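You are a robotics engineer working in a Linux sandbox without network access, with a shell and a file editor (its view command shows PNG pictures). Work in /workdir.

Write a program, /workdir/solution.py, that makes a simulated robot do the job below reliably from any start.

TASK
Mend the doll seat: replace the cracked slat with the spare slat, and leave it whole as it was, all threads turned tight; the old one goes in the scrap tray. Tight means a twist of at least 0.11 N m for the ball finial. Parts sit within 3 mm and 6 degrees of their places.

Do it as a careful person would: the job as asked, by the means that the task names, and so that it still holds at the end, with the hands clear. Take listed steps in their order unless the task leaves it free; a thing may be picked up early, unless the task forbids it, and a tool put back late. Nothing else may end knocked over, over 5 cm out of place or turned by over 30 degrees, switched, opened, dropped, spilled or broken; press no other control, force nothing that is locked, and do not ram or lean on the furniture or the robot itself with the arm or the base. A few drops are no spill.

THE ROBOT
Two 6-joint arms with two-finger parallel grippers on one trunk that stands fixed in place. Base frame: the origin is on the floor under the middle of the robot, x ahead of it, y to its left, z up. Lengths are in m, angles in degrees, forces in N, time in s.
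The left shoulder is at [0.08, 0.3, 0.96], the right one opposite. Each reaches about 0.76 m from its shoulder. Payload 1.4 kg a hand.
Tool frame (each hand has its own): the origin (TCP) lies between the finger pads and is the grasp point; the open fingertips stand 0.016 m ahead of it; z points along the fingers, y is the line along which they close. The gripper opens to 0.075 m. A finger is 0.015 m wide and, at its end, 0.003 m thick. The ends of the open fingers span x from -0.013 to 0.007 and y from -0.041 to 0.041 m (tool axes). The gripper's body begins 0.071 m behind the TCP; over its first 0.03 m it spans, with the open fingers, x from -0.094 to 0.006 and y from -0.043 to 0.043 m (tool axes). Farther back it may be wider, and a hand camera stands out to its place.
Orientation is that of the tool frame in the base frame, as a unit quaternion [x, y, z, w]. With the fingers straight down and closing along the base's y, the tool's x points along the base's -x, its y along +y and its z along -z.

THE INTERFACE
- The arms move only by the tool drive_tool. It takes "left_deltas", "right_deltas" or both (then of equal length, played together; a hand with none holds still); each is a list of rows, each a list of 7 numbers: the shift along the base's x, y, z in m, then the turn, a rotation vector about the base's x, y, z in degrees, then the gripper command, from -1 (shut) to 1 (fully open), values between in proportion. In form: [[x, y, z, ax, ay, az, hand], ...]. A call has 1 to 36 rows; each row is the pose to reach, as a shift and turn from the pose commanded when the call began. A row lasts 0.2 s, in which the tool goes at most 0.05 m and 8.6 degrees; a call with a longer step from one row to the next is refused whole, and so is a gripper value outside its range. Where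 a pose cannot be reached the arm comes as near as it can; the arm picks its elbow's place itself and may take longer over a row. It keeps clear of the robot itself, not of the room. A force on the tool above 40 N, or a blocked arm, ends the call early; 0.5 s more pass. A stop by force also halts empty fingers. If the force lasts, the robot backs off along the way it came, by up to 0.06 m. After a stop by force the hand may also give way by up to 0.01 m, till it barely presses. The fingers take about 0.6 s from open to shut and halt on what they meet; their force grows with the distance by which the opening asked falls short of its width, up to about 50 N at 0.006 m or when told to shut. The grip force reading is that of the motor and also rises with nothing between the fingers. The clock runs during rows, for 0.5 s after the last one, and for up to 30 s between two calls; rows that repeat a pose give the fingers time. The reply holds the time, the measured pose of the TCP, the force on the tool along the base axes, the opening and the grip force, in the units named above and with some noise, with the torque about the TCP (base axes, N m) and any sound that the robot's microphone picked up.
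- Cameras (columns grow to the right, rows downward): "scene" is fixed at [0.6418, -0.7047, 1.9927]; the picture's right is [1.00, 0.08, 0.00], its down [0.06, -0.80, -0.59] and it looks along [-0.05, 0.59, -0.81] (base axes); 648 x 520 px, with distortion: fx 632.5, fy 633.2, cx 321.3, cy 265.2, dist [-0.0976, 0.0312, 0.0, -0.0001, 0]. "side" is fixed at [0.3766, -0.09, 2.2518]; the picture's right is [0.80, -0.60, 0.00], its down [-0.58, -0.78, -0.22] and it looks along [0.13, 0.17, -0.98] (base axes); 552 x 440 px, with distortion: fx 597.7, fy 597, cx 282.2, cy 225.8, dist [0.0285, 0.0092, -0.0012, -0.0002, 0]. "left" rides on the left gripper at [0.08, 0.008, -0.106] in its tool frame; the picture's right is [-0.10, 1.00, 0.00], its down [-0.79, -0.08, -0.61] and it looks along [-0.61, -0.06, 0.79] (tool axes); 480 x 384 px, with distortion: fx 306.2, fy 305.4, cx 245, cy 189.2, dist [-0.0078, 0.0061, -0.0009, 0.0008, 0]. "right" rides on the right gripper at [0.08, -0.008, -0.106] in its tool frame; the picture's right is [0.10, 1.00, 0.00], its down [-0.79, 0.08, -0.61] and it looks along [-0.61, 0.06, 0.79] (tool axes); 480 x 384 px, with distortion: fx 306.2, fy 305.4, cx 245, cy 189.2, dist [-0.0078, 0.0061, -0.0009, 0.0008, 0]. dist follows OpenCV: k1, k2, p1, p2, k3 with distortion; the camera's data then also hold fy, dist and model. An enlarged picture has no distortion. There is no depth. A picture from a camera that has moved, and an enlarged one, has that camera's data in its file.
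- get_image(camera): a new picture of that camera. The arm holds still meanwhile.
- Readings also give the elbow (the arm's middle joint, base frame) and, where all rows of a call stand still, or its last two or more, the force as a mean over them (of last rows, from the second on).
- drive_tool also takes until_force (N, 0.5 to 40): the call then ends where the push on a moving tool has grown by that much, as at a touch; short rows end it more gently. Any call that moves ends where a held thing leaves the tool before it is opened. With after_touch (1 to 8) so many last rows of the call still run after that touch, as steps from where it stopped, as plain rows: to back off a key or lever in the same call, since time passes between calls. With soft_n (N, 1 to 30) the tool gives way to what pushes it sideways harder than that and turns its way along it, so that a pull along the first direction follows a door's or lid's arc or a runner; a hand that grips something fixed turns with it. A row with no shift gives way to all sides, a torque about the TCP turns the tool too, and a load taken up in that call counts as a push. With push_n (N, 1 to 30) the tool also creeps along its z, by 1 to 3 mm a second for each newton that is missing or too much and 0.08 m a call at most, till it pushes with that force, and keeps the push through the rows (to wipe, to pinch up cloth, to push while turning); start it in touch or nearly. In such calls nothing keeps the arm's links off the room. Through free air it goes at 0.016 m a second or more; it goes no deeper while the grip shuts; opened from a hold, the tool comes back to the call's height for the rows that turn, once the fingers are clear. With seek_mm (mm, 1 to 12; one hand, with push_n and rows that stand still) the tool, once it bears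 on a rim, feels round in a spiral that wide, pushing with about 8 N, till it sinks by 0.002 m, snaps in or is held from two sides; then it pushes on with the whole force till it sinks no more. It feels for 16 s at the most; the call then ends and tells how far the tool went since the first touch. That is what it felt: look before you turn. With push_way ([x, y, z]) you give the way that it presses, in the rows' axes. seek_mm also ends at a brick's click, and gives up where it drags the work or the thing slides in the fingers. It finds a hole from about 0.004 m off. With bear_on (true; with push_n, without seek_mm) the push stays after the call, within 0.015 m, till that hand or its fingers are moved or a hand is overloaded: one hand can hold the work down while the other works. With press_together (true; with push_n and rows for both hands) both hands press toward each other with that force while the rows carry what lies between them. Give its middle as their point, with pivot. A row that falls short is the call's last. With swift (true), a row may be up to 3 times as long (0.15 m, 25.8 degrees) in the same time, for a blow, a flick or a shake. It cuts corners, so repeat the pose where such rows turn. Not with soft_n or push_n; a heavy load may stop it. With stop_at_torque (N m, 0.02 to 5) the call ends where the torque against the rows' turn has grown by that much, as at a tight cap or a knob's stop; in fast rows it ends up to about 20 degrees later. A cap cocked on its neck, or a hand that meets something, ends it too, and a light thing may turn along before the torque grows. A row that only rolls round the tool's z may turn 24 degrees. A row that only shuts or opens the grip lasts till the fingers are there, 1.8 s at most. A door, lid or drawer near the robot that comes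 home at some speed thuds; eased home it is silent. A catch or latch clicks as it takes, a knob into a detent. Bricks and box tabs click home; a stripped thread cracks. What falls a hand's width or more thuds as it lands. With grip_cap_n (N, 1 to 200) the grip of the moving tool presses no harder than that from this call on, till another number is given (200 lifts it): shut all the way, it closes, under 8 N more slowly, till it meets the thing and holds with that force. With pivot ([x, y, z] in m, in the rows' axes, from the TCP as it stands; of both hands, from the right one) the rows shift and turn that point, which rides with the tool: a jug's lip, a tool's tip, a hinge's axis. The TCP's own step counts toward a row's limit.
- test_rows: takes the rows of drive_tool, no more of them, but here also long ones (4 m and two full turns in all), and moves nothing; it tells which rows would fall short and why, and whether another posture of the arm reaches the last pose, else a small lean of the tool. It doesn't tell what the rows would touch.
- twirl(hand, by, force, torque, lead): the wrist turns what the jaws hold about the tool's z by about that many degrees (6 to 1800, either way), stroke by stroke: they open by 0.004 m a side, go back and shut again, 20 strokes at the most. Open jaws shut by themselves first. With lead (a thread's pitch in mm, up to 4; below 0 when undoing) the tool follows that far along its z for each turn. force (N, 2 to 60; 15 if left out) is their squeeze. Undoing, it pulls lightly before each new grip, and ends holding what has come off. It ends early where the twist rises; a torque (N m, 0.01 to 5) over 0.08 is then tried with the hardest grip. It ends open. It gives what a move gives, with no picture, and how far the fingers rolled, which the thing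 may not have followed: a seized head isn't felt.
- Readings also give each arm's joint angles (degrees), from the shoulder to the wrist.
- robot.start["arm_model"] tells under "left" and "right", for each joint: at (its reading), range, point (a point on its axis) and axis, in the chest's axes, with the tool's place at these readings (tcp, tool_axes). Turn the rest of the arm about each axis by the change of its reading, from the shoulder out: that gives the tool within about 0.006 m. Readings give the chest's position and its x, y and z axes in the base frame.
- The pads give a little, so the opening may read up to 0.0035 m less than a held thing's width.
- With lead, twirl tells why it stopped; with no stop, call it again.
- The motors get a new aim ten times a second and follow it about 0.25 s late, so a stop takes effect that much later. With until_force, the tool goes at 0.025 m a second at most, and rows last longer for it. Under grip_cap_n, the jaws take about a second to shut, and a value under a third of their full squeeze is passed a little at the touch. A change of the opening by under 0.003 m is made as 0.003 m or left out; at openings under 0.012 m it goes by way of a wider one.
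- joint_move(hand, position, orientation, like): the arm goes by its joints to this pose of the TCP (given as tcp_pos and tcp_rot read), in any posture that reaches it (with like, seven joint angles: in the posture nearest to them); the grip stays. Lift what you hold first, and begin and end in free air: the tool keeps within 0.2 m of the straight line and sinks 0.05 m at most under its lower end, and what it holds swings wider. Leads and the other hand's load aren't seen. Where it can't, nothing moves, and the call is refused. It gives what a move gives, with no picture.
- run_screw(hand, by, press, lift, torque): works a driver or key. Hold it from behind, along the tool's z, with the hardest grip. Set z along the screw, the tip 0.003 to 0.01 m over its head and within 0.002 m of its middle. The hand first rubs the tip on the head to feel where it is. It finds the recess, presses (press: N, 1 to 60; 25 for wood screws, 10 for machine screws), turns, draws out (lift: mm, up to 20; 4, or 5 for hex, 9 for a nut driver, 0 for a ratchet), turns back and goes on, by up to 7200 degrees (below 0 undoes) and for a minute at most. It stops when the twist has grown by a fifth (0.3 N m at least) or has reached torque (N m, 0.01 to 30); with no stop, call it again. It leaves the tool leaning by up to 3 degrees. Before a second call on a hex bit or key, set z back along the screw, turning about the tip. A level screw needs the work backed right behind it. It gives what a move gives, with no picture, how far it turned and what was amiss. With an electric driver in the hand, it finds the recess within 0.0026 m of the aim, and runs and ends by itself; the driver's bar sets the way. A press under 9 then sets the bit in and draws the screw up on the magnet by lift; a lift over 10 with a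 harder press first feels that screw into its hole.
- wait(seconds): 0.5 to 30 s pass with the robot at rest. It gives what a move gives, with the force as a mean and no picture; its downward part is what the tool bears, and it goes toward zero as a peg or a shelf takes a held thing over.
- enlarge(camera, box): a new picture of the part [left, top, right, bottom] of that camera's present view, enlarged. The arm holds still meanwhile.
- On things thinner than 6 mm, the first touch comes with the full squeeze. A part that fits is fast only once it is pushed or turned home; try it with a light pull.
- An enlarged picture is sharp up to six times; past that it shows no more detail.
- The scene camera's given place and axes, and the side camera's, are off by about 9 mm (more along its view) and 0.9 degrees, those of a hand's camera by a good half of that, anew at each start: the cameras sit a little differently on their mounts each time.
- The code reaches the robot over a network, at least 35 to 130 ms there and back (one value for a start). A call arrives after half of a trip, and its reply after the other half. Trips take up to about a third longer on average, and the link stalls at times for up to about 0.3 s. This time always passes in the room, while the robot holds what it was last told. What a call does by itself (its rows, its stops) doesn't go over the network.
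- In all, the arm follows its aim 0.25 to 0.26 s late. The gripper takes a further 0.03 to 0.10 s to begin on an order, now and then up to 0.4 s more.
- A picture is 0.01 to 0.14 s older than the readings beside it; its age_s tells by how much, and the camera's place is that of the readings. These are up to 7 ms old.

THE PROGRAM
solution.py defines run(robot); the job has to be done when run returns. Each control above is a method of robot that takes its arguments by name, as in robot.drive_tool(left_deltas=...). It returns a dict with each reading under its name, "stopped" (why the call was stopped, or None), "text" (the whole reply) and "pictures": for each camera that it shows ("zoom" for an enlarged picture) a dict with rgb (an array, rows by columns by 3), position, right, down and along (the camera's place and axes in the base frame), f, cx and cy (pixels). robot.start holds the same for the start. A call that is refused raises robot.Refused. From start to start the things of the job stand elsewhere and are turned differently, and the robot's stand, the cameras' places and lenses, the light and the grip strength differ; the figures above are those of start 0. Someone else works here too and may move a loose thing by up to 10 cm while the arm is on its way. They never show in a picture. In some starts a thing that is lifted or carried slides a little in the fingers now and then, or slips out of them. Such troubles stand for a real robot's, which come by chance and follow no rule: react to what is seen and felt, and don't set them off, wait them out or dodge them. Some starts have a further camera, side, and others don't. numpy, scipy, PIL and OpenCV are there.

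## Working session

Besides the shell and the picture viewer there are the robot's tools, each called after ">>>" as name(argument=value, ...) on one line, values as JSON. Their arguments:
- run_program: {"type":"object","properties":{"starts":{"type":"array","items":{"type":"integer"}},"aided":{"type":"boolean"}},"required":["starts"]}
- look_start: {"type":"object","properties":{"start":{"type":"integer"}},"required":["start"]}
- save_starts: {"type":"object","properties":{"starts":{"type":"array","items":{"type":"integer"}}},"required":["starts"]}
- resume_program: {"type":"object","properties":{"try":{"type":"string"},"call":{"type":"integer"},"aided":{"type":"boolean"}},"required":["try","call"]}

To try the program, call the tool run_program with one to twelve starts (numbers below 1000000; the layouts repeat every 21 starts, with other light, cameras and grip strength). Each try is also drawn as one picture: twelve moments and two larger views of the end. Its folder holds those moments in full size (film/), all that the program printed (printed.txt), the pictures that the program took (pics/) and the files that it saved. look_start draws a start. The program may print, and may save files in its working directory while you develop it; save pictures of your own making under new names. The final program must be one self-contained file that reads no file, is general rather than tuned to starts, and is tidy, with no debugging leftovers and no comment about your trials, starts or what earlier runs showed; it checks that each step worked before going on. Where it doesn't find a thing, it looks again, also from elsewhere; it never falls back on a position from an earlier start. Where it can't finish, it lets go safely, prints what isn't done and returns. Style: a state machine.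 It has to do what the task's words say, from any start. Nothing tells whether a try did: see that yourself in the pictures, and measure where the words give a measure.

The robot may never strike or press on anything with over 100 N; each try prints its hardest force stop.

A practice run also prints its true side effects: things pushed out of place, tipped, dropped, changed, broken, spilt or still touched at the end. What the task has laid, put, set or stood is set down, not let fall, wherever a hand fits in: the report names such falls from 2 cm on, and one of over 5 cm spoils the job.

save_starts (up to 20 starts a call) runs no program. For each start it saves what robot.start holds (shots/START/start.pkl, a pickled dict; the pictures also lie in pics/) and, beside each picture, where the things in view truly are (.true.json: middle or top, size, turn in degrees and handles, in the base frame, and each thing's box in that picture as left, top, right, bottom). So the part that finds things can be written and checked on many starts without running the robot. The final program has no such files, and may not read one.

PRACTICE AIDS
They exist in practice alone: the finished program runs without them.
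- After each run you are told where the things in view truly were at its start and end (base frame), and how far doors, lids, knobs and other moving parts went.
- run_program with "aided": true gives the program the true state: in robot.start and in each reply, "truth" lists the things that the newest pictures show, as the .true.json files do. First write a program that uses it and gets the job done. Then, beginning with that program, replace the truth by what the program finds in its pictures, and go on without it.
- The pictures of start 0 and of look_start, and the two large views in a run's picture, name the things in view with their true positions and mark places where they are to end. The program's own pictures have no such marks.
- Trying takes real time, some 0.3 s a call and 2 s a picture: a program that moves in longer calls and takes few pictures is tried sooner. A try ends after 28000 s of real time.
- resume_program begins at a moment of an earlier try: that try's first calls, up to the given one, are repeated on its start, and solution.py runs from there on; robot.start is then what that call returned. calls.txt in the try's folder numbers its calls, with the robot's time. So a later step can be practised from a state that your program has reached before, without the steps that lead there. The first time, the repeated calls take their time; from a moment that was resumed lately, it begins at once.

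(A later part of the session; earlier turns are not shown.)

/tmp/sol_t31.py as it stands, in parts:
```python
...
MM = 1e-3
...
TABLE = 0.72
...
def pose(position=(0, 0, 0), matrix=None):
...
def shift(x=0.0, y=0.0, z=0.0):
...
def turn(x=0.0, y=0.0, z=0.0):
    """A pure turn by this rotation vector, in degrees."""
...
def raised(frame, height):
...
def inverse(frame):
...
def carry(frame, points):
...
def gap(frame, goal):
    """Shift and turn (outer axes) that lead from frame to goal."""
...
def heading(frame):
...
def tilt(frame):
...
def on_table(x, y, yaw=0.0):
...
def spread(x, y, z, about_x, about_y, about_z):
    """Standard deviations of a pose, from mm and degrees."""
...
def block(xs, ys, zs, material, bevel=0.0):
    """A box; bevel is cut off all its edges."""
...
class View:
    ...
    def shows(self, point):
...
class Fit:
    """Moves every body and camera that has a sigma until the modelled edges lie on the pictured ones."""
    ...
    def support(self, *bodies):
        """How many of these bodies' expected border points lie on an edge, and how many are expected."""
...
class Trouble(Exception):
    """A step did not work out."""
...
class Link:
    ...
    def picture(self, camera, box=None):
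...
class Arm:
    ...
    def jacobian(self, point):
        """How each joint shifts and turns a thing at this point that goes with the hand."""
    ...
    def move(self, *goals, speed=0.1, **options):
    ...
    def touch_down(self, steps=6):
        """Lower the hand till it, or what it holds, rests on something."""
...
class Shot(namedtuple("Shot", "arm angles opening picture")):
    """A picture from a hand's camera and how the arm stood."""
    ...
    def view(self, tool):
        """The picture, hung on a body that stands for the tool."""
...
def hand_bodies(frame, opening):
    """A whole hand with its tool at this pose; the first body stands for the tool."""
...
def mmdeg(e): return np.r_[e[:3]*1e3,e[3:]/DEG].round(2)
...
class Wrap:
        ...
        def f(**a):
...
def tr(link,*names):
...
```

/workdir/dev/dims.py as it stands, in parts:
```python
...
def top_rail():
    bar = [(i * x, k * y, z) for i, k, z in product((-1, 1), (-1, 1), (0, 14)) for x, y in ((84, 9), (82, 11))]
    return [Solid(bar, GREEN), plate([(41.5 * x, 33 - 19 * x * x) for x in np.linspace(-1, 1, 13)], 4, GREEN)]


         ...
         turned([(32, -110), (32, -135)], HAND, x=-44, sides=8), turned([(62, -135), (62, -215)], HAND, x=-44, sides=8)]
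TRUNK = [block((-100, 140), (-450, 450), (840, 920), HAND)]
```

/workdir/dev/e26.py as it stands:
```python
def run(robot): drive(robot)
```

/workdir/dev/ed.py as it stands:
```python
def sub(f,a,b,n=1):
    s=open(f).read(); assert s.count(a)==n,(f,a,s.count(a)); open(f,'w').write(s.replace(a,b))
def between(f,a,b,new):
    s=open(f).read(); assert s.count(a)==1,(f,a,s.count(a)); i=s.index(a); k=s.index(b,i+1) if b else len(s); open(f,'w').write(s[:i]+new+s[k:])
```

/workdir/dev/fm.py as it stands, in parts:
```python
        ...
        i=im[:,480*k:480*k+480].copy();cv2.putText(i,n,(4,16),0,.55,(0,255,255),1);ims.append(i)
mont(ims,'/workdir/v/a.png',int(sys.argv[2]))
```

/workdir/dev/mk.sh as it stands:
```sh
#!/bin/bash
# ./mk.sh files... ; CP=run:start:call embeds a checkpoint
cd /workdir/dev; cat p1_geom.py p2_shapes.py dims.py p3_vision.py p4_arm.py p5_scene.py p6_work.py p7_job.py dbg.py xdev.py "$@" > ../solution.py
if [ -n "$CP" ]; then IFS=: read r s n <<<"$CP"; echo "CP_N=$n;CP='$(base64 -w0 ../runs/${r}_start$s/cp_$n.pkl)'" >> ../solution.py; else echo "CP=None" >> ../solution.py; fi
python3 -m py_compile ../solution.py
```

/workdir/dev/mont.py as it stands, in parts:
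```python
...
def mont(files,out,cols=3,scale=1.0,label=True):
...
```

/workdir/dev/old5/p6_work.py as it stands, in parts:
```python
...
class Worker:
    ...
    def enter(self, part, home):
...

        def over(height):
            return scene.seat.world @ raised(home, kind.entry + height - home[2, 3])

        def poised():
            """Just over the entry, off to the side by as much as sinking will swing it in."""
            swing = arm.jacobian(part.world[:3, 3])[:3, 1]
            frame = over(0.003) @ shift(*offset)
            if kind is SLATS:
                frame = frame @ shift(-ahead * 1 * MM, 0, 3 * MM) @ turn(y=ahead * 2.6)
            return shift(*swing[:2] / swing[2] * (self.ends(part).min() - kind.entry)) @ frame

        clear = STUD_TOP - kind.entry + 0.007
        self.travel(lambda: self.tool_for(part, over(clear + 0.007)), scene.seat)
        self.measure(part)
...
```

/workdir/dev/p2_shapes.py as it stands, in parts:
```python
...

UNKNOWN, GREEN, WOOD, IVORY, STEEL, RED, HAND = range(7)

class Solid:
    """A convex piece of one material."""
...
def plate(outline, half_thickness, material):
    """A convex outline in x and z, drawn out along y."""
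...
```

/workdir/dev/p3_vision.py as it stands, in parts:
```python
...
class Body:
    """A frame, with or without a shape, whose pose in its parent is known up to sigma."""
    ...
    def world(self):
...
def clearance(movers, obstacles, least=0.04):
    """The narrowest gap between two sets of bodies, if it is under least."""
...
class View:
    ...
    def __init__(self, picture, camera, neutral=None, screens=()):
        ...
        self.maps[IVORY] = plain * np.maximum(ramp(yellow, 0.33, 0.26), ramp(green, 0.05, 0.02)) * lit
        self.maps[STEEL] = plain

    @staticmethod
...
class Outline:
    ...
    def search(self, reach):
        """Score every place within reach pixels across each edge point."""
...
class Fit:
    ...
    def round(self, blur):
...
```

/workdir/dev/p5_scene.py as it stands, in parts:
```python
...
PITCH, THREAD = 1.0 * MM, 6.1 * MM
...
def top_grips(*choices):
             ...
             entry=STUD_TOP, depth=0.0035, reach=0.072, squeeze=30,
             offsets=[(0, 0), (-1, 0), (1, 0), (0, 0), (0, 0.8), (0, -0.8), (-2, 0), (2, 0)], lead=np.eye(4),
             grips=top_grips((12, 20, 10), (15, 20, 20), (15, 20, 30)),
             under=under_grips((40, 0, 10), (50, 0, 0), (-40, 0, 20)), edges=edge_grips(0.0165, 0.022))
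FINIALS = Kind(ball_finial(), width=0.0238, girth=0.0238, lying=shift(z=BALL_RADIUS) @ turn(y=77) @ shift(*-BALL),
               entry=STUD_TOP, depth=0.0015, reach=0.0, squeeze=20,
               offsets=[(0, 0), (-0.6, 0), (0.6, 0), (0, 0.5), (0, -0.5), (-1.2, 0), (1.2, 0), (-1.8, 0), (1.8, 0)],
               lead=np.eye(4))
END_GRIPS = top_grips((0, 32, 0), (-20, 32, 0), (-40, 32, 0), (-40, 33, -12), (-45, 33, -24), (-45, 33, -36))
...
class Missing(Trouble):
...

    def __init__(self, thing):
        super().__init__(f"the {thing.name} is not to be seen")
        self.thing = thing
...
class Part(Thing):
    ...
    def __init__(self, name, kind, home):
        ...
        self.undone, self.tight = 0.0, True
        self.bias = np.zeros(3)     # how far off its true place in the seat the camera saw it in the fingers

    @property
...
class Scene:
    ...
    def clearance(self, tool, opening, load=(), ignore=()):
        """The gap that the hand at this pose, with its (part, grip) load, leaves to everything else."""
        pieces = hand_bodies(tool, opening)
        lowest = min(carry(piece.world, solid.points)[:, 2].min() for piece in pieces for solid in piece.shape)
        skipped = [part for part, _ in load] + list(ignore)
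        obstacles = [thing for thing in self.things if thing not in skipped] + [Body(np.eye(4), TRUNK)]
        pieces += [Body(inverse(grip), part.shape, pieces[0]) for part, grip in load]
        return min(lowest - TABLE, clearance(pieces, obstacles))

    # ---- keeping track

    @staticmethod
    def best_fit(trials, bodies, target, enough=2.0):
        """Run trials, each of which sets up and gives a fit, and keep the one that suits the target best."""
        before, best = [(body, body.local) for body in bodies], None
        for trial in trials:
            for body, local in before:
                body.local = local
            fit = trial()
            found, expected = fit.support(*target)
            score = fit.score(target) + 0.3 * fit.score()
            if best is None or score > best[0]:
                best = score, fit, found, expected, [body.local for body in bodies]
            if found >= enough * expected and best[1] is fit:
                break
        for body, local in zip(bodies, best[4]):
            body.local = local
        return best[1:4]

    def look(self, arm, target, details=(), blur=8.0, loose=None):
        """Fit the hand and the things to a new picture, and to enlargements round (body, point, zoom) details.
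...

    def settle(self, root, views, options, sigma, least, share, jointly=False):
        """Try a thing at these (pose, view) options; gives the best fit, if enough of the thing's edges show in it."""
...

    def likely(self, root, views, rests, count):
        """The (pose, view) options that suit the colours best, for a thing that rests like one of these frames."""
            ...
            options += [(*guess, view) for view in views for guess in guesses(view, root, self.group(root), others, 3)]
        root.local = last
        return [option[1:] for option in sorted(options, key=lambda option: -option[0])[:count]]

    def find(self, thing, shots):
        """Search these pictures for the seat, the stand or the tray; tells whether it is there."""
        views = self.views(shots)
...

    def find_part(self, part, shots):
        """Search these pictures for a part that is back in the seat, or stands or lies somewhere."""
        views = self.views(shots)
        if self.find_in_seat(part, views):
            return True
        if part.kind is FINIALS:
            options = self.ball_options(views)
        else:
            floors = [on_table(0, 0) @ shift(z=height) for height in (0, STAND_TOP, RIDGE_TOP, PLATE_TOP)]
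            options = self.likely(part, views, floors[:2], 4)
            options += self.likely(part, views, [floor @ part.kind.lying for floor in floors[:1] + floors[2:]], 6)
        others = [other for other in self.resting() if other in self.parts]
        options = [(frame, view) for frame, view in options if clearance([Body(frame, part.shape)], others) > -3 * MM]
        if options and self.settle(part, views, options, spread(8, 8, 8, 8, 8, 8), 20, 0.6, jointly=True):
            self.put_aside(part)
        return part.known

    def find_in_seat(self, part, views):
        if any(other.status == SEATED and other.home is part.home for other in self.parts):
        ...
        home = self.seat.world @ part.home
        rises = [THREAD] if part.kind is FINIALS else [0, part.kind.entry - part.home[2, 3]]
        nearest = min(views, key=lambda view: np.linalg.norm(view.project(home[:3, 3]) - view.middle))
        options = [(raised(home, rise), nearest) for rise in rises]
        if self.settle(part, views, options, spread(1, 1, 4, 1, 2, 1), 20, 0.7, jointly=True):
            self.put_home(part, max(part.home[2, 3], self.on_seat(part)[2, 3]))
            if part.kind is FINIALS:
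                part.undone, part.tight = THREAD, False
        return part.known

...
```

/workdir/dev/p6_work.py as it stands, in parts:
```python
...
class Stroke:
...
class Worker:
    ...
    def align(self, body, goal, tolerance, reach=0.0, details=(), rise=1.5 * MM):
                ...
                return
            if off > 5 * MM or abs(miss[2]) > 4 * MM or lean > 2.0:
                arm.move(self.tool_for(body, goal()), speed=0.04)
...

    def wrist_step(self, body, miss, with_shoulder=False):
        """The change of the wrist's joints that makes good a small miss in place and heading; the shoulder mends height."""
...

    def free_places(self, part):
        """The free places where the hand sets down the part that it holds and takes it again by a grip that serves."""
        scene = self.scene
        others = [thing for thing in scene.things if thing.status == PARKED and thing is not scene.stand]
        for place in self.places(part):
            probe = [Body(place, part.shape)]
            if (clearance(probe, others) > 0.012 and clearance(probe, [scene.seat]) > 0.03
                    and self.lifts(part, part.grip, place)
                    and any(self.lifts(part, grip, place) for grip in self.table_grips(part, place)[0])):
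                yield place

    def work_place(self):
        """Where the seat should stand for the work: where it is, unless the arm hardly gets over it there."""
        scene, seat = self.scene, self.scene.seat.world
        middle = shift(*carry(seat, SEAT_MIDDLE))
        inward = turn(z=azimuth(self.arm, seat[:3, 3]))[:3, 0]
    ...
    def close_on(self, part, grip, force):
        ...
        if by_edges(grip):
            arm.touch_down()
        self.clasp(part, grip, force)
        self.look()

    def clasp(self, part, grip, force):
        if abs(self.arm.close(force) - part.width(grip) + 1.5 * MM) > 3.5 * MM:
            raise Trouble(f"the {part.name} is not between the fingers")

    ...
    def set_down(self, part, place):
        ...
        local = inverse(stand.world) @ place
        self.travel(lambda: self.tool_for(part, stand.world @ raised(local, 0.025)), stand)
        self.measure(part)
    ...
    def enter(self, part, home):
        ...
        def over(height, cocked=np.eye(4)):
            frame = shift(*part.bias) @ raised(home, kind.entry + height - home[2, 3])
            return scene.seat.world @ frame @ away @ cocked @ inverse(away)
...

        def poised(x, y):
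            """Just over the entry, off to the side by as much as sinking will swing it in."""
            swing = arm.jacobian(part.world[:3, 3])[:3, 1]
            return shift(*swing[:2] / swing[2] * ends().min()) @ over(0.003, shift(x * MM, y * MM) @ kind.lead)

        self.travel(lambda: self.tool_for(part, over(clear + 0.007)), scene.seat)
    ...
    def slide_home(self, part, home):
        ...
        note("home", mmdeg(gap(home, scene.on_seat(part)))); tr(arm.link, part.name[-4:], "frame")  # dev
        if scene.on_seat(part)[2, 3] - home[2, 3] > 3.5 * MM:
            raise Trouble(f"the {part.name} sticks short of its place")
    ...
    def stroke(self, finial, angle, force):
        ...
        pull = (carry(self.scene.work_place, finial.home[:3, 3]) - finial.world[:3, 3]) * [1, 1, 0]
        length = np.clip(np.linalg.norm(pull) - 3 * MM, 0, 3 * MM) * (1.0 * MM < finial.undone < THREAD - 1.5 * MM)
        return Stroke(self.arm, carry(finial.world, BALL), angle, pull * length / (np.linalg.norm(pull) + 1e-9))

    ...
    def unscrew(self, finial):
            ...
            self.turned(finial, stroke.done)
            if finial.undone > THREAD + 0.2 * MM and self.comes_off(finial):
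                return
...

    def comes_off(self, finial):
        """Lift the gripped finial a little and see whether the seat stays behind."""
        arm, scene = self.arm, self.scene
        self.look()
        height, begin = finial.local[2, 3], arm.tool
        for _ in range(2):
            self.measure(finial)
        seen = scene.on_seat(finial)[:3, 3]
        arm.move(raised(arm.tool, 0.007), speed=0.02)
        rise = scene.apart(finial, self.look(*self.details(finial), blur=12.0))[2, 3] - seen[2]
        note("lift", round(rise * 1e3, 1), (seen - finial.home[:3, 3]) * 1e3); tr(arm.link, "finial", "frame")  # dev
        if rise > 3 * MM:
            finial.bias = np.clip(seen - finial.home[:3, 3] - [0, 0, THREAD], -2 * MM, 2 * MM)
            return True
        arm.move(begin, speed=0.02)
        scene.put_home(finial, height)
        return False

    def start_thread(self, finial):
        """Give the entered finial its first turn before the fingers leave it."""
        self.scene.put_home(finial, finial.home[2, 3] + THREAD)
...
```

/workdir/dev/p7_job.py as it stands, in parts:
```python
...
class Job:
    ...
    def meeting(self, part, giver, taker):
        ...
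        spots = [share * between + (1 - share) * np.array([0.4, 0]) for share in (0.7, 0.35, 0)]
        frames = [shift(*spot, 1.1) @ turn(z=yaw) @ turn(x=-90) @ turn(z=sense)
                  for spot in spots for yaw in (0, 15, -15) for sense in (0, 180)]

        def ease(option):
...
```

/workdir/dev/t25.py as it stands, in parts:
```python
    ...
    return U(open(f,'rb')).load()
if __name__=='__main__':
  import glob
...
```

```bash
cd /workdir/dev; python3 - <<'E'
from ed import *
sub('p2_shapes.py',"UNKNOWN, GREEN, WOOD, IVORY, STEEL, RED, HAND = range(7)","UNKNOWN, GREEN, WOOD, IVORY, STEEL, RED, HOLE, HAND = range(8)")
sub('p3_vision.py',"        self.maps[STEEL] = plain\n","        self.maps[STEEL], self.maps[HOLE] = plain, np.ones_like(plain)\n")
sub('dims.py',"""    return [Solid(bar, GREEN), plate([(41.5 * x, 33 - 19 * x * x) for x in np.linspace(-1, 1, 13)], 4, GREEN)]
""","""    crest = plate([(41.5 * x, 33 - 19 * x * x) for x in np.linspace(-1, 1, 13)], 4, GREEN)
    return [Solid(bar, GREEN), crest] + [turned([(3.6, 13.9), (3.6, 14.03)], HOLE, x=x) for x in (-72, 72)]
""")
sub('dims.py',"TRUNK = [","FOREARM = [turned([(85, -130), (85, -215)], HAND, x=-44, sides=12)]\nTRUNK = [")
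between('p5_scene.py',"        pieces = hand_bodies(tool, opening)\n","    # ---- keeping track",'''        pieces = hand_bodies(tool, opening)
        lowest = min(carry(piece.world, solid.points)[:, 2].min() for piece in pieces for solid in piece.shape)
        skipped = [part for part, _ in load] + list(ignore)
        pieces += [Body(inverse(grip), part.shape, pieces[0]) for part, grip in load]
        return min(0.04 if lowest > TABLE - 2 * MM else lowest - TABLE, clearance(pieces, [Body(np.eye(4), TRUNK)]),
                   clearance(pieces + [Body(tool, FOREARM)], [thing for thing in self.things if thing not in skipped]))

''')
sub('p5_scene.py',"grips=top_grips((12, 20, 10), (15, 20, 20), (15, 20, 30)),","grips=top_grips((35, 20.5, 10), (35, 20.5, 20), (30, 20.5, 30)),")
sub('p5_scene.py',"""        self.bias = np.zeros(3)     # how far off its true place in the seat the camera saw it in the fingers
""","")
sub('p5_scene.py',"""               entry=STUD_TOP, depth=0.0015, reach=0.0, squeeze=20,
               offsets=[(0, 0), (-0.6, 0), (0.6, 0), (0, 0.5), (0, -0.5), (-1.2, 0), (1.2, 0), (-1.8, 0), (1.8, 0)],
               lead=np.eye(4))""","""               entry=STUD_TOP, depth=0.0012, reach=0.0, squeeze=20,
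               offsets=[(0, 0), (0.7, 0), (-0.7, 0), (0, 0.5), (0, -0.5), (1.3, 0), (-1.3, 0), (0.6, 0.6), (-0.6, -0.6)],
               lead=shift(-0.5 * MM))""")
sub('p5_scene.py',"offsets=[(0, 0), (-1, 0), (1, 0), (0, 0), (0, 0.8), (0, -0.8), (-2, 0), (2, 0)]","offsets=[(0, 0), (-1, 0), (1, 0), (0, 0.8), (0, -0.8), (0, 0), (-2, 0), (2, 0)]")
sub('p5_scene.py',"""                part.undone, part.tight = THREAD, False
""","""                part.undone, part.tight = min(part.local[2, 3] - part.home[2, 3], THREAD), False
""")
sub('p5_scene.py',"rises = [THREAD] if part.kind is FINIALS else","rises = [THREAD, THREAD / 3] if part.kind is FINIALS else")
# work
sub('p6_work.py',"frame = shift(*part.bias) @ raised(home, kind.entry + height - home[2, 3])","frame = raised(home, kind.entry + height - home[2, 3])")
sub('p6_work.py',"""        def poised(x, y):
            \"\"\"Just over the entry, off to the side by as much as sinking will swing it in.\"\"\"
            swing = arm.jacobian(part.world[:3, 3])[:3, 1]
            return shift(*swing[:2] / swing[2] * ends().min()) @ over(0.003, shift(x * MM, y * MM) @ kind.lead)
""","""        def poised(x, y):
            return self.swing(part, ends().min()) @ over(0.003, shift(x * MM, y * MM) @ kind.lead)
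""")
sub('p6_work.py',"""    def wrist_step(self""","""    def swing(self, body, drop):
        \"\"\"The shift to the side that sinking by this much will take back.\"\"\"
        way = self.arm.jacobian(body.world[:3, 3])[:3, 1]
        return shift(*way[:2] / way[2] * drop)

    def wrist_step(self""")
sub('p6_work.py',"if off > 5 * MM or abs(miss[2]) > 4 * MM or lean > 2.0:","if off > 5 * MM or abs(miss[2]) > max(rise, 4 * MM) or lean > 2.0:")
between('p6_work.py',"        self.travel(lambda: self.tool_for(part, stand.world @ raised(local, 0.025)), stand)","        arm.touch_down()\n        self.look()\n        note(\"down\"",'''
        def over(height):
            return stand.world @ raised(local, height)

        def poised():
            return self.swing(part, min(part.world[2, 3] - place[2, 3], 8 * MM)) @ over(0.006)

        self.travel(lambda: self.tool_for(part, over(0.025)), stand)
        self.measure(part)
        arm.move(self.tool_for(part, poised()), speed=0.03)
        self.look()
        self.align(part, poised, 2.5 * MM if local[2, 3] > 0.005 else 4 * MM, part.kind.reach, rise=12 * MM)
''')
between('p6_work.py',"    def free_places(self, part):","    def work_place(self):",'''    def free_places(self, part):
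        """The places, roomy ones first, where the hand sets down its part and takes it again by a grip that serves."""
        scene = self.scene
        others = [thing for thing in scene.things if thing.status == PARKED and thing is not scene.stand]

        def cramped(place):
            hand = hand_bodies(place @ part.grip, part.width(part.grip) + MARGIN) + [Body(place @ part.grip, FOREARM)]
            return -int(clearance(hand + [Body(place, part.shape)], [scene.seat], 0.03) / 0.0149)

        for place in sorted(self.places(part), key=cramped):
            if (clearance([Body(place, part.shape)], others) > 0.012 and self.lifts(part, part.grip, place)
                    and any(self.lifts(part, grip, place) for grip in self.table_grips(part, place)[0])):
                yield place

''')
sub('p6_work.py',"if scene.on_seat(part)[2, 3] - home[2, 3] > 3.5 * MM:","if scene.on_seat(part)[2, 3] - home[2, 3] > 8 * MM:")
sub('p6_work.py',"        length = np.clip(np.linalg.norm(pull) - 3 * MM, 0, 3 * MM) * (1.0 * MM < finial.undone < THREAD - 1.5 * MM)\n","        length = np.clip(np.linalg.norm(pull) - 1 * MM, 0, (6 if 1 * MM < finial.undone < THREAD - 1.5 * MM else 3) * MM)\n        length *= finial.undone > 0.3 * MM\n")
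sub('p6_work.py',"if finial.undone > THREAD + 0.2 * MM and self.comes_off(finial):","if finial.undone > THREAD - 0.5 * MM and self.comes_off(finial):")
between('p6_work.py',"    def comes_off(self, finial):","    def start_thread(self",'''    def comes_off(self, finial):
        """Whether the gripped finial is off its thread; if it may be, a small lift shows whether the seat stays behind."""
        arm, scene, lowest = self.arm, self.scene, finial.home[2, 3]
        self.look()
        before, begin = finial.local[2, 3], arm.tool
        for _ in range(2):
            self.measure(finial)
        seen = scene.on_seat(finial)[2, 3] - lowest
        note("seen", round(finial.undone * 1e3, 2), mmdeg(gap(finial.home, scene.on_seat(finial)))[:3]); tr(arm.link, "finial", "frame")  # dev
        if finial.undone > THREAD + 0.2 * MM or seen > THREAD + 2.2 * MM:
            arm.move(raised(arm.tool, 0.008), speed=0.02)
            height = scene.apart(finial, self.look(*self.details(finial), blur=12.0))[2, 3] - lowest
            note("lift", round(height * 1e3, 1)); tr(arm.link, "finial", "frame")  # dev
            if height > min(seen + 3 * MM, THREAD + 5 * MM):
                return True
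            arm.move(begin, speed=0.02)
        scene.put_home(finial, before)
        return False

''')
sub('p6_work.py',"""            raise Trouble(f"the {part.name} is not between the fingers")""","""            raise Missing(part, "between the fingers")""")
sub('p5_scene.py',"""    def __init__(self, thing):
        super().__init__(f"the {thing.name} is not to be seen")""","""    def __init__(self, thing, where="to be seen"):
        super().__init__(f"the {thing.name} is not {where}")""")
sub('p7_job.py',"""        frames = [shift(*spot, 1.1) @ turn(z=yaw) @ turn(x=-90) @ turn(z=sense)
                  for spot in spots for yaw in (0, 15, -15) for sense in (0, 180)]
""","""        rolls = (-90,) if not by_edges(part.grip) else (-125, -110) if giver is self.left else (-55, -70)
        frames = [shift(*spot, 1.1) @ turn(z=yaw) @ turn(x=roll) @ turn(z=sense)
                  for spot in spots for roll in rolls for yaw in (0, 15, -15) for sense in (0, 180)]
""")
E
./mk.sh e26.py
cat > t36.py <<'E'
from t25 import *
def note(*a): print('  ',*a)
def shots_of(r,s,n):
    j=cp(r,s,n);S,T=pickle.load(open(f'/workdir/runs/{r}_start{s}/shots_{n}.pkl','rb'))
    j.link.call=None
    arms={a.side:a for a in j.scene.arms}
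    return j,[Shot(arms[k],a,o,p) for k,a,o,p in S],T
def replay(j,shots):
    q=[[s for s in shots if s.arm.side==k] for k in('left','right')]
    j.left.tour=lambda v:q[0];j.right.tour=lambda v:q[1];j.left.rest=j.right.rest=lambda:None
    j.search(None)
def dumpshots(*a): pass
if __name__=='__main__':
    j,shots,T=shots_of(*sys.argv[1:4])
    orig=Scene.likely
    def lk(s,root,views,rests,count):
        o=orig(s,root,views,rests,count)
        if root in s.parts: print([((f[:3,3]*1e3).round().tolist(),round(heading(f)),views.index(v)) for f,v in o])
        return o
    Scene.likely=lk
    try: replay(j,shots)
    except Trouble as e: print(e)
    print([(t['name'],t['centre']) for t in T if 'spare' in t['name']])
    from mont import mont
    mont([s.picture['rgb'][...,::-1] for s in shots[:6]],'/workdir/v/a.png',3)
E
python3 t36.py 037 2 34
```

```text
Traceback (most recent call last):
  File "/workdir/dev/t36.py", line 21, in <module>
    try: replay(j,shots)
         ~~~~~~^^^^^^^^^
  File "/workdir/dev/t36.py", line 11, in replay
    j.search(None)
    ~~~~~~~~^^^^^^
  File "<string>", line 2140, in search
  File "<string>", line 2399, in dumpshots
AttributeError: 'NoneType' object has no attribute 'seen'
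```

View /workdir/v/a.png

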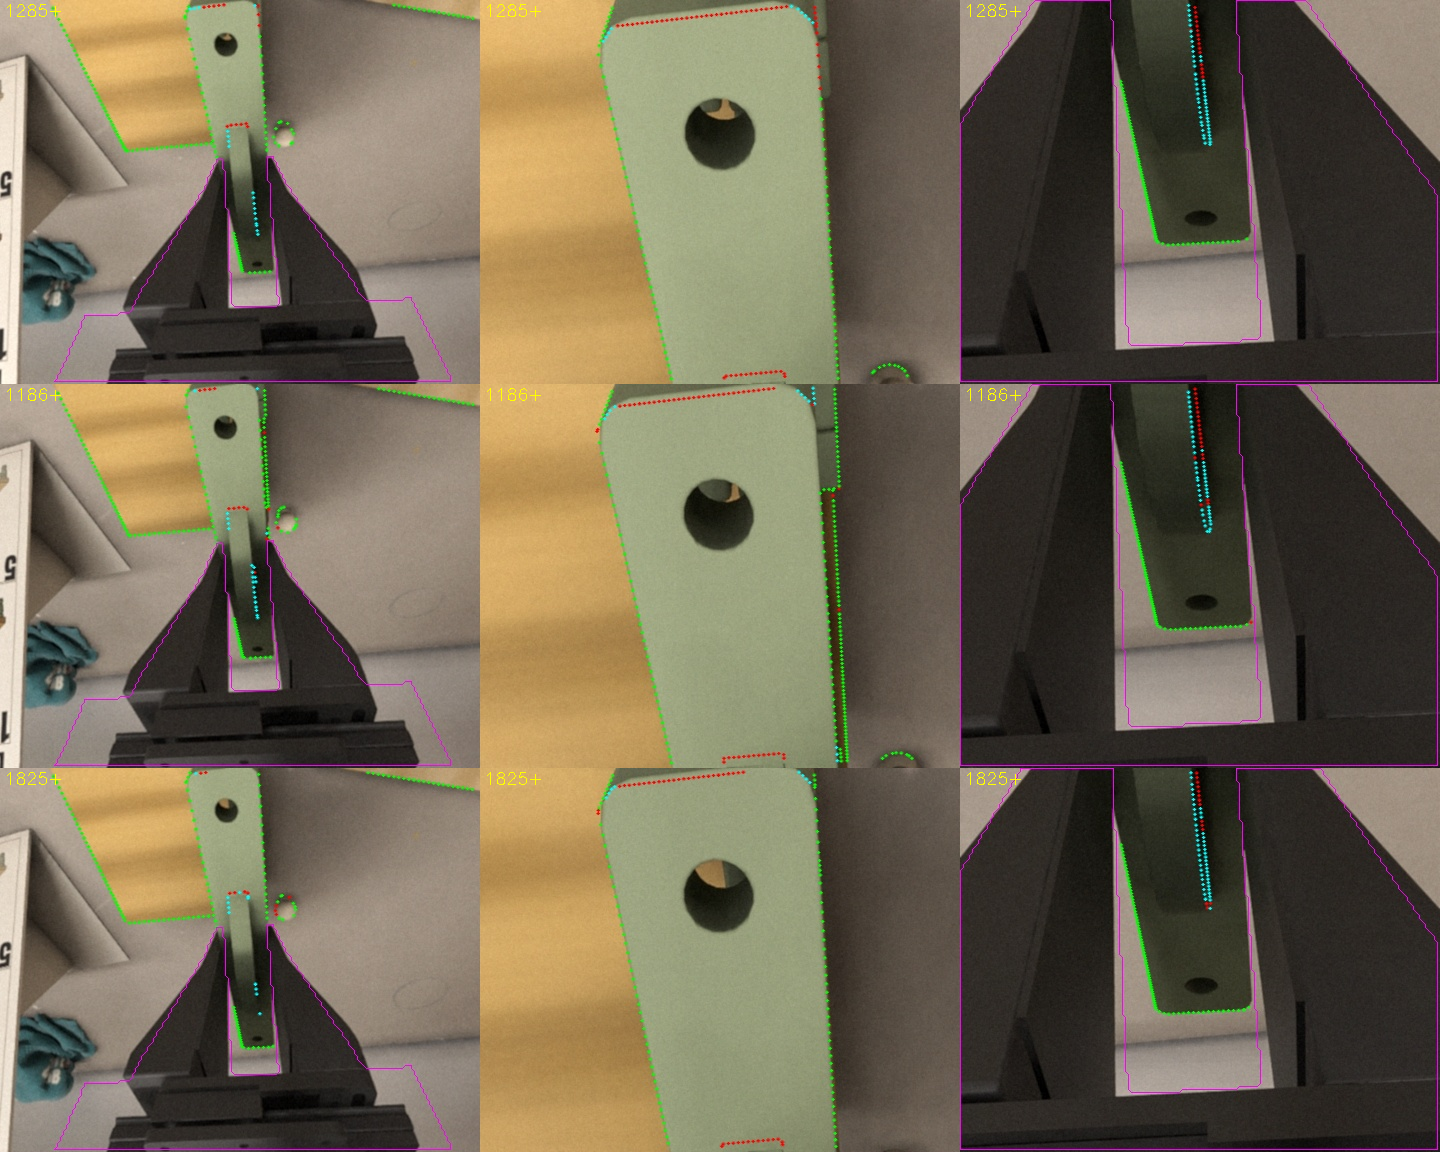

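```bash
cd /workdir/dev; sed -i "1s/.*/exec(open('t25.py').read().replace('__main__','x'))/" t36.py; python3 t36.py 037 2 34
```

```text
[([254.0, 424.0, 729.0], -50, 1), ([254.0, 424.0, 729.0], 130, 1), ([254.0, 424.0, 720.0], 130, 1), ([254.0, 424.0, 720.0], -50, 1)]
[([238.0, 464.0, 724.0], 130, 8), ([262.0, 496.0, 724.0], -50, 8), ([246.0, 416.0, 745.0], 130, 8), ([270.0, 448.0, 745.0], -50, 8), ([494.0, 184.0, 724.0], 0, 7), ([518.0, 152.0, 724.0], 180, 9)]
   find spare slat 49 82 8 [515. 134. 744.] 87 175
the spare slat is not to be seen
[('spare slat', [0.256, 0.422, 0.746])]
```

```bash
cd /workdir/dev; grep -h "find spare\|find top" ../runs/037_start*/log.txt; python3 - <<'E'
from ed import *
sub('dims.py',"TRUNK = [","UNDER_SEAT = [block((-80, 80), (-129, 11), (0, 58), WOOD)]\nTRUNK = [")
between('p5_scene.py',"    @staticmethod\n    def best_fit(","    def look(self",'''    @staticmethod
    def best_fit(trials, bodies, target, enough=2.0, rate=None):
        """Run trials, each of which sets up and gives a fit, and keep the one that suits the target best."""
        before, best = [(body, body.local) for body in bodies], None
        for trial in trials:
            for body, local in before:
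                body.local = local
            fit = trial()
            found, expected = fit.support(*target)
            score = rate(found, expected) if rate else fit.score(target) + 0.3 * fit.score()
            if best is None or score > best[0]:
                best = score, fit, found, expected, [body.local for body in bodies]
            if found >= enough * expected and best[1] is fit:
                break
        for body, local in zip(bodies, best[4]):
            body.local = local
        return best[1:4]

''')
between('p5_scene.py',"    def settle(self","    def likely(self",'''    def fits_in(self, part, frame):
        """Whether nothing else takes up the room that the part would need in this pose."""
        others = [other for other in self.resting() if other is not part] + [Body(self.seat.world, UNDER_SEAT)]
        lowest = min(carry(frame, solid.points)[:, 2].min() for solid in part.shape)
        return lowest > TABLE - 6 * MM and clearance([Body(frame, part.shape)], others) > -4 * MM

    def settle(self, root, views, options, sigma, least, share):
        """Try a thing at these (pose, view) options; gives the best fit, if enough of the thing's edges show in it."""
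        group, usual, small = self.group(root), root.sigma, root in self.parts
        shown = group + self.resting()
        bodies = shown + [view.camera.parent for view in views]
        before = [body.local for body in bodies]

        def trial(frame, view):
            root.place(frame, sigma=sigma)
            fit = Fit([view], shown, 8.0 if small else 16.0)
            if not small:
                return fit
            return Fit([other for other in views if other is view or other.shows(root.world[:3, 3])], shown, 9.0)

        def rate(found, expected):
            return found - 0.7 * expected if found >= least and self.fits_in(root, root.world) else -np.inf

        trials = [partial(trial, *option) for option in options]
        fit, found, expected = self.best_fit(trials, bodies, group, rate=rate if small else None)
        note("find", root.name, found, expected, len(fit.views), (root.world[:3, 3] * 1e3).round(), round(tilt(root.world)), round(heading(root.world)))  # dev
        root.known = found >= max(least, share * expected) and (not small or self.fits_in(root, root.world))
        if not root.known:
            for body, local in zip(bodies, before):
                body.local = local
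        root.place(root.local, sigma=usual)
        return fit if root.known else None

''')
between('p5_scene.py',"    def find_part(self","    def find_in_seat(self",'''    def find_part(self, part, shots):
        """Search these pictures for a part that is back in the seat, or stands or lies somewhere."""
        views = self.views(shots)
        if self.find_in_seat(part, views):
            return True
        if part.kind is FINIALS:
            options = self.ball_options(views)
        else:
            floors = [on_table(0, 0) @ shift(z=height) for height in (0, STAND_TOP, RIDGE_TOP, PLATE_TOP)]
            options = self.likely(part, views, floors[:2], 4)
            options += self.likely(part, views, [floor @ part.kind.lying for floor in floors[:1] + floors[2:]], 8)
        if options and self.settle(part, views, options, spread(8, 8, 8, 8, 8, 8), 20, 0.65):
            self.put_aside(part)
        return part.known

''')
sub('p5_scene.py',"20, 0.7, jointly=True)","20, 0.7)")
sub('p5_scene.py',"""        root.local = last
        return [option[1:] for option in sorted(options, key=lambda option: -option[0])[:count]]
""","""        root.local = last
        taken = Body(self.seat.world, UNDER_SEAT if self.seat.known else ())
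        options = [option for option in options if clearance([Body(option[1], root.shape)], [taken]) > -6 * MM]
        return [option[1:] for option in sorted(options, key=lambda option: -option[0])[:count]]
""")
E
./mk.sh e26.py; for a in "2 34" "4 34" "17 515" "0 34" "11 34"; do python3 t36.py 037 $a | cut -c1-250 | grep -v "^\[(\["; done
```

```text
52 find spare slat 154 171 5 [192. 326. 734.] 4 -63
50 find spare slat 159 168 5 [220. 390. 729.] 2 123
50 find spare slat 90 90 6 [267. 364. 728.] 2 -60
51 find spare slat 90 93 5 [210. 463. 728.] 1 -46
886 find top rail 171 181 10 [503. 335. 888.] 1 -71
52 find spare slat 49 82 8 [515. 134. 744.] 87 175
180 find spare slat 55 81 11 [515. 133. 745.] 89 176
51 find spare slat 119 128 6 [211. 291. 729.] 1 144
51 find spare slat 129 135 5 [215. 321. 729.] 2 125
53 find spare slat 135 141 6 [214. 316. 729.] 1 134
   find spare slat 92 100 5 [254. 422. 729.] 1 130
[('spare slat', [0.256, 0.422, 0.746])]
[('spare slat', [0.199, 0.287, 0.746])]
[('spare slat', [0.21, 0.453, 0.746])]
[('spare slat', [0.203, 0.344, 0.746])]
[('spare slat', [0.209, 0.38, 0.746])]
```

```bash
cd /workdir/dev; cat mk.sh; wc -l p*.py dims.py dbg.py xdev.py e26.py; cat e26.py; cat t31.py
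```

```text
#!/bin/bash
# ./mk.sh files... ; CP=run:start:call embeds a checkpoint
cd /workdir/dev; cat p1_geom.py p2_shapes.py dims.py p3_vision.py p4_arm.py p5_scene.py p6_work.py p7_job.py dbg.py xdev.py "$@" > ../solution.py
if [ -n "$CP" ]; then IFS=: read r s n <<<"$CP"; echo "CP_N=$n;CP='$(base64 -w0 ../runs/${r}_start$s/cp_$n.pkl)'" >> ../solution.py; else echo "CP=None" >> ../solution.py; fi
python3 -m py_compile ../solution.py
    94 p1_geom.py
    75 p2_shapes.py
   350 p3_vision.py
   386 p4_arm.py
   422 p5_scene.py
   635 p6_work.py
   301 p7_job.py
    15 plot.py
    59 dims.py
    14 dbg.py
    89 xdev.py
     1 e26.py
  2441 total
def run(robot): drive(robot)
import sys,pickle,time
exec(open('/tmp/sol_t31.py').read())
def note(*a): pass
def log(*a): pass
from ortho import things,get
class Fake:
    class Refused(Exception): pass
    def __init__(s,n): s.start=pickle.load(open(f'/workdir/shots/{n}/start.pkl','rb'))
def permits(arm,tools):
    sg=1 if arm.side=='left' else -1
    return all(arm.room(t)>2 and np.hypot(t[0,3]-.06,t[1,3]-.3*sg)>(.157 if sg*azimuth(arm,t[:3,3])<35 else .225) for t in tools)
Arm.permits=permits
def take(w,part,grip): w.arm.body.place(part.world@grip);w.hold(part)
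def set_down(w,part,place): w.aloft(place@part.grip);part.place(place);w.scene.put_aside(part)
def fly(w,goal): w.aloft(goal);w.arm.body.place(goal)
def home(w,part,h=None): w.scene.put_home(part);part.tight=True
def unscrew(w,f): p,a,b=w.sweep(f);assert b-a>=30;take(w,f,ball_grip(b-heading(f.world),p))
def slide(w,place): w.scene.seat.place(place)
def tray(w,s): s.hang(SCRAPPED,None,None)
nop=lambda *a,**k:None
for k,f in dict(take=take,take_over=take,set_down=set_down,fly=fly,slide_home=home,start_thread=home,unscrew=unscrew,slide_seat=slide,lay_in_tray=tray,lift=nop,measure=nop,withdraw=nop,rest=nop,enter=nop,draw_out=nop,face_seat=nop).items(): setattr(Worker,k,f)
def world(n,crack):
    j=Job(Fake(n));sc=j.scene;T=things(n)
    for b,k in((sc.seat,'top rail'),(sc.stand,'slat stand'),(sc.tray,'scrap')):
        t=get(T,k);b.place(on_table(*t.get('centre',t.get('top'))[:2],t['yaw']),None,b.sigma);b.known=True
    sc.spare.place(sc.stand.world@shift(0,-.03,.009));sc.spare.known=True;j.seat_place=sc.seat.world
    sc.finials.sort(key=lambda part: np.linalg.norm(part.world[:3, 3] - j.left.arm.chain.points[0]))
    j.cracked=sc.slats[crack];sc.spare.home=j.cracked.home;return j
def short(st): return st[0].__name__[:4]+''.join(':'+''.join(w[0] for w in a.name.split()) for a in st[1:])
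def play(n,crack,rng=None,verbose=False):
    j=world(n,crack);sc=j.scene;seq=[];when=rng.integers(0,12) if rng else -1;k=0;what=None
    while (st:=j.next_step()) and len(seq)<70:
        if j.left.load:
            if k==when:
                p=j.left.load
                for _ in range(99):
                    c=sc.seat.world[:2,3]*(u:=rng.random())+(1-u)*carry(sc.stand.world,[0,.2,0])[:2]+rng.normal(0,.06,2)
                    F=on_table(*c,rng.uniform(0,360))@p.kind.lying
                    if clearance([Body(F,p.shape)],[t for t in sc.things if t is not p])>.003 and clearance([Body(F,p.shape)],[Body(sc.seat.world,[block((-82,82),(-131,13),(0,60),WOOD)])])>0: break
                p.place(F);sc.put_aside(p);seq=['DROP'];what=p.name,c.round(2),round(np.hypot(c[0]-.06,c[1]-.3),2),round(1e3*clearance([p],[t for t in sc.things if t is not p],.1));k+=1;continue
            k+=1
        seq.append(short(st))
        try: st[0](*st[1:])
        except Trouble as e: return False,what,seq,e
    return st is None,what,seq,None
if __name__=='__main__':
  if sys.argv[1]=='plain':
    for n in range(21):
        t=time.time();ok,_,seq,e=play(n,0);print(n,ok,len(seq),e,round(time.time()-t),seq[-3:] if not ok else '',flush=True)
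  else:
    for i in range(int(sys.argv[1]),int(sys.argv[2])):
        rng=np.random.default_rng(i);ok,what,seq,e=play(i%21,0,rng);print(i,ok,what,' '.join(seq[1:7]),e or '',flush=True)
```

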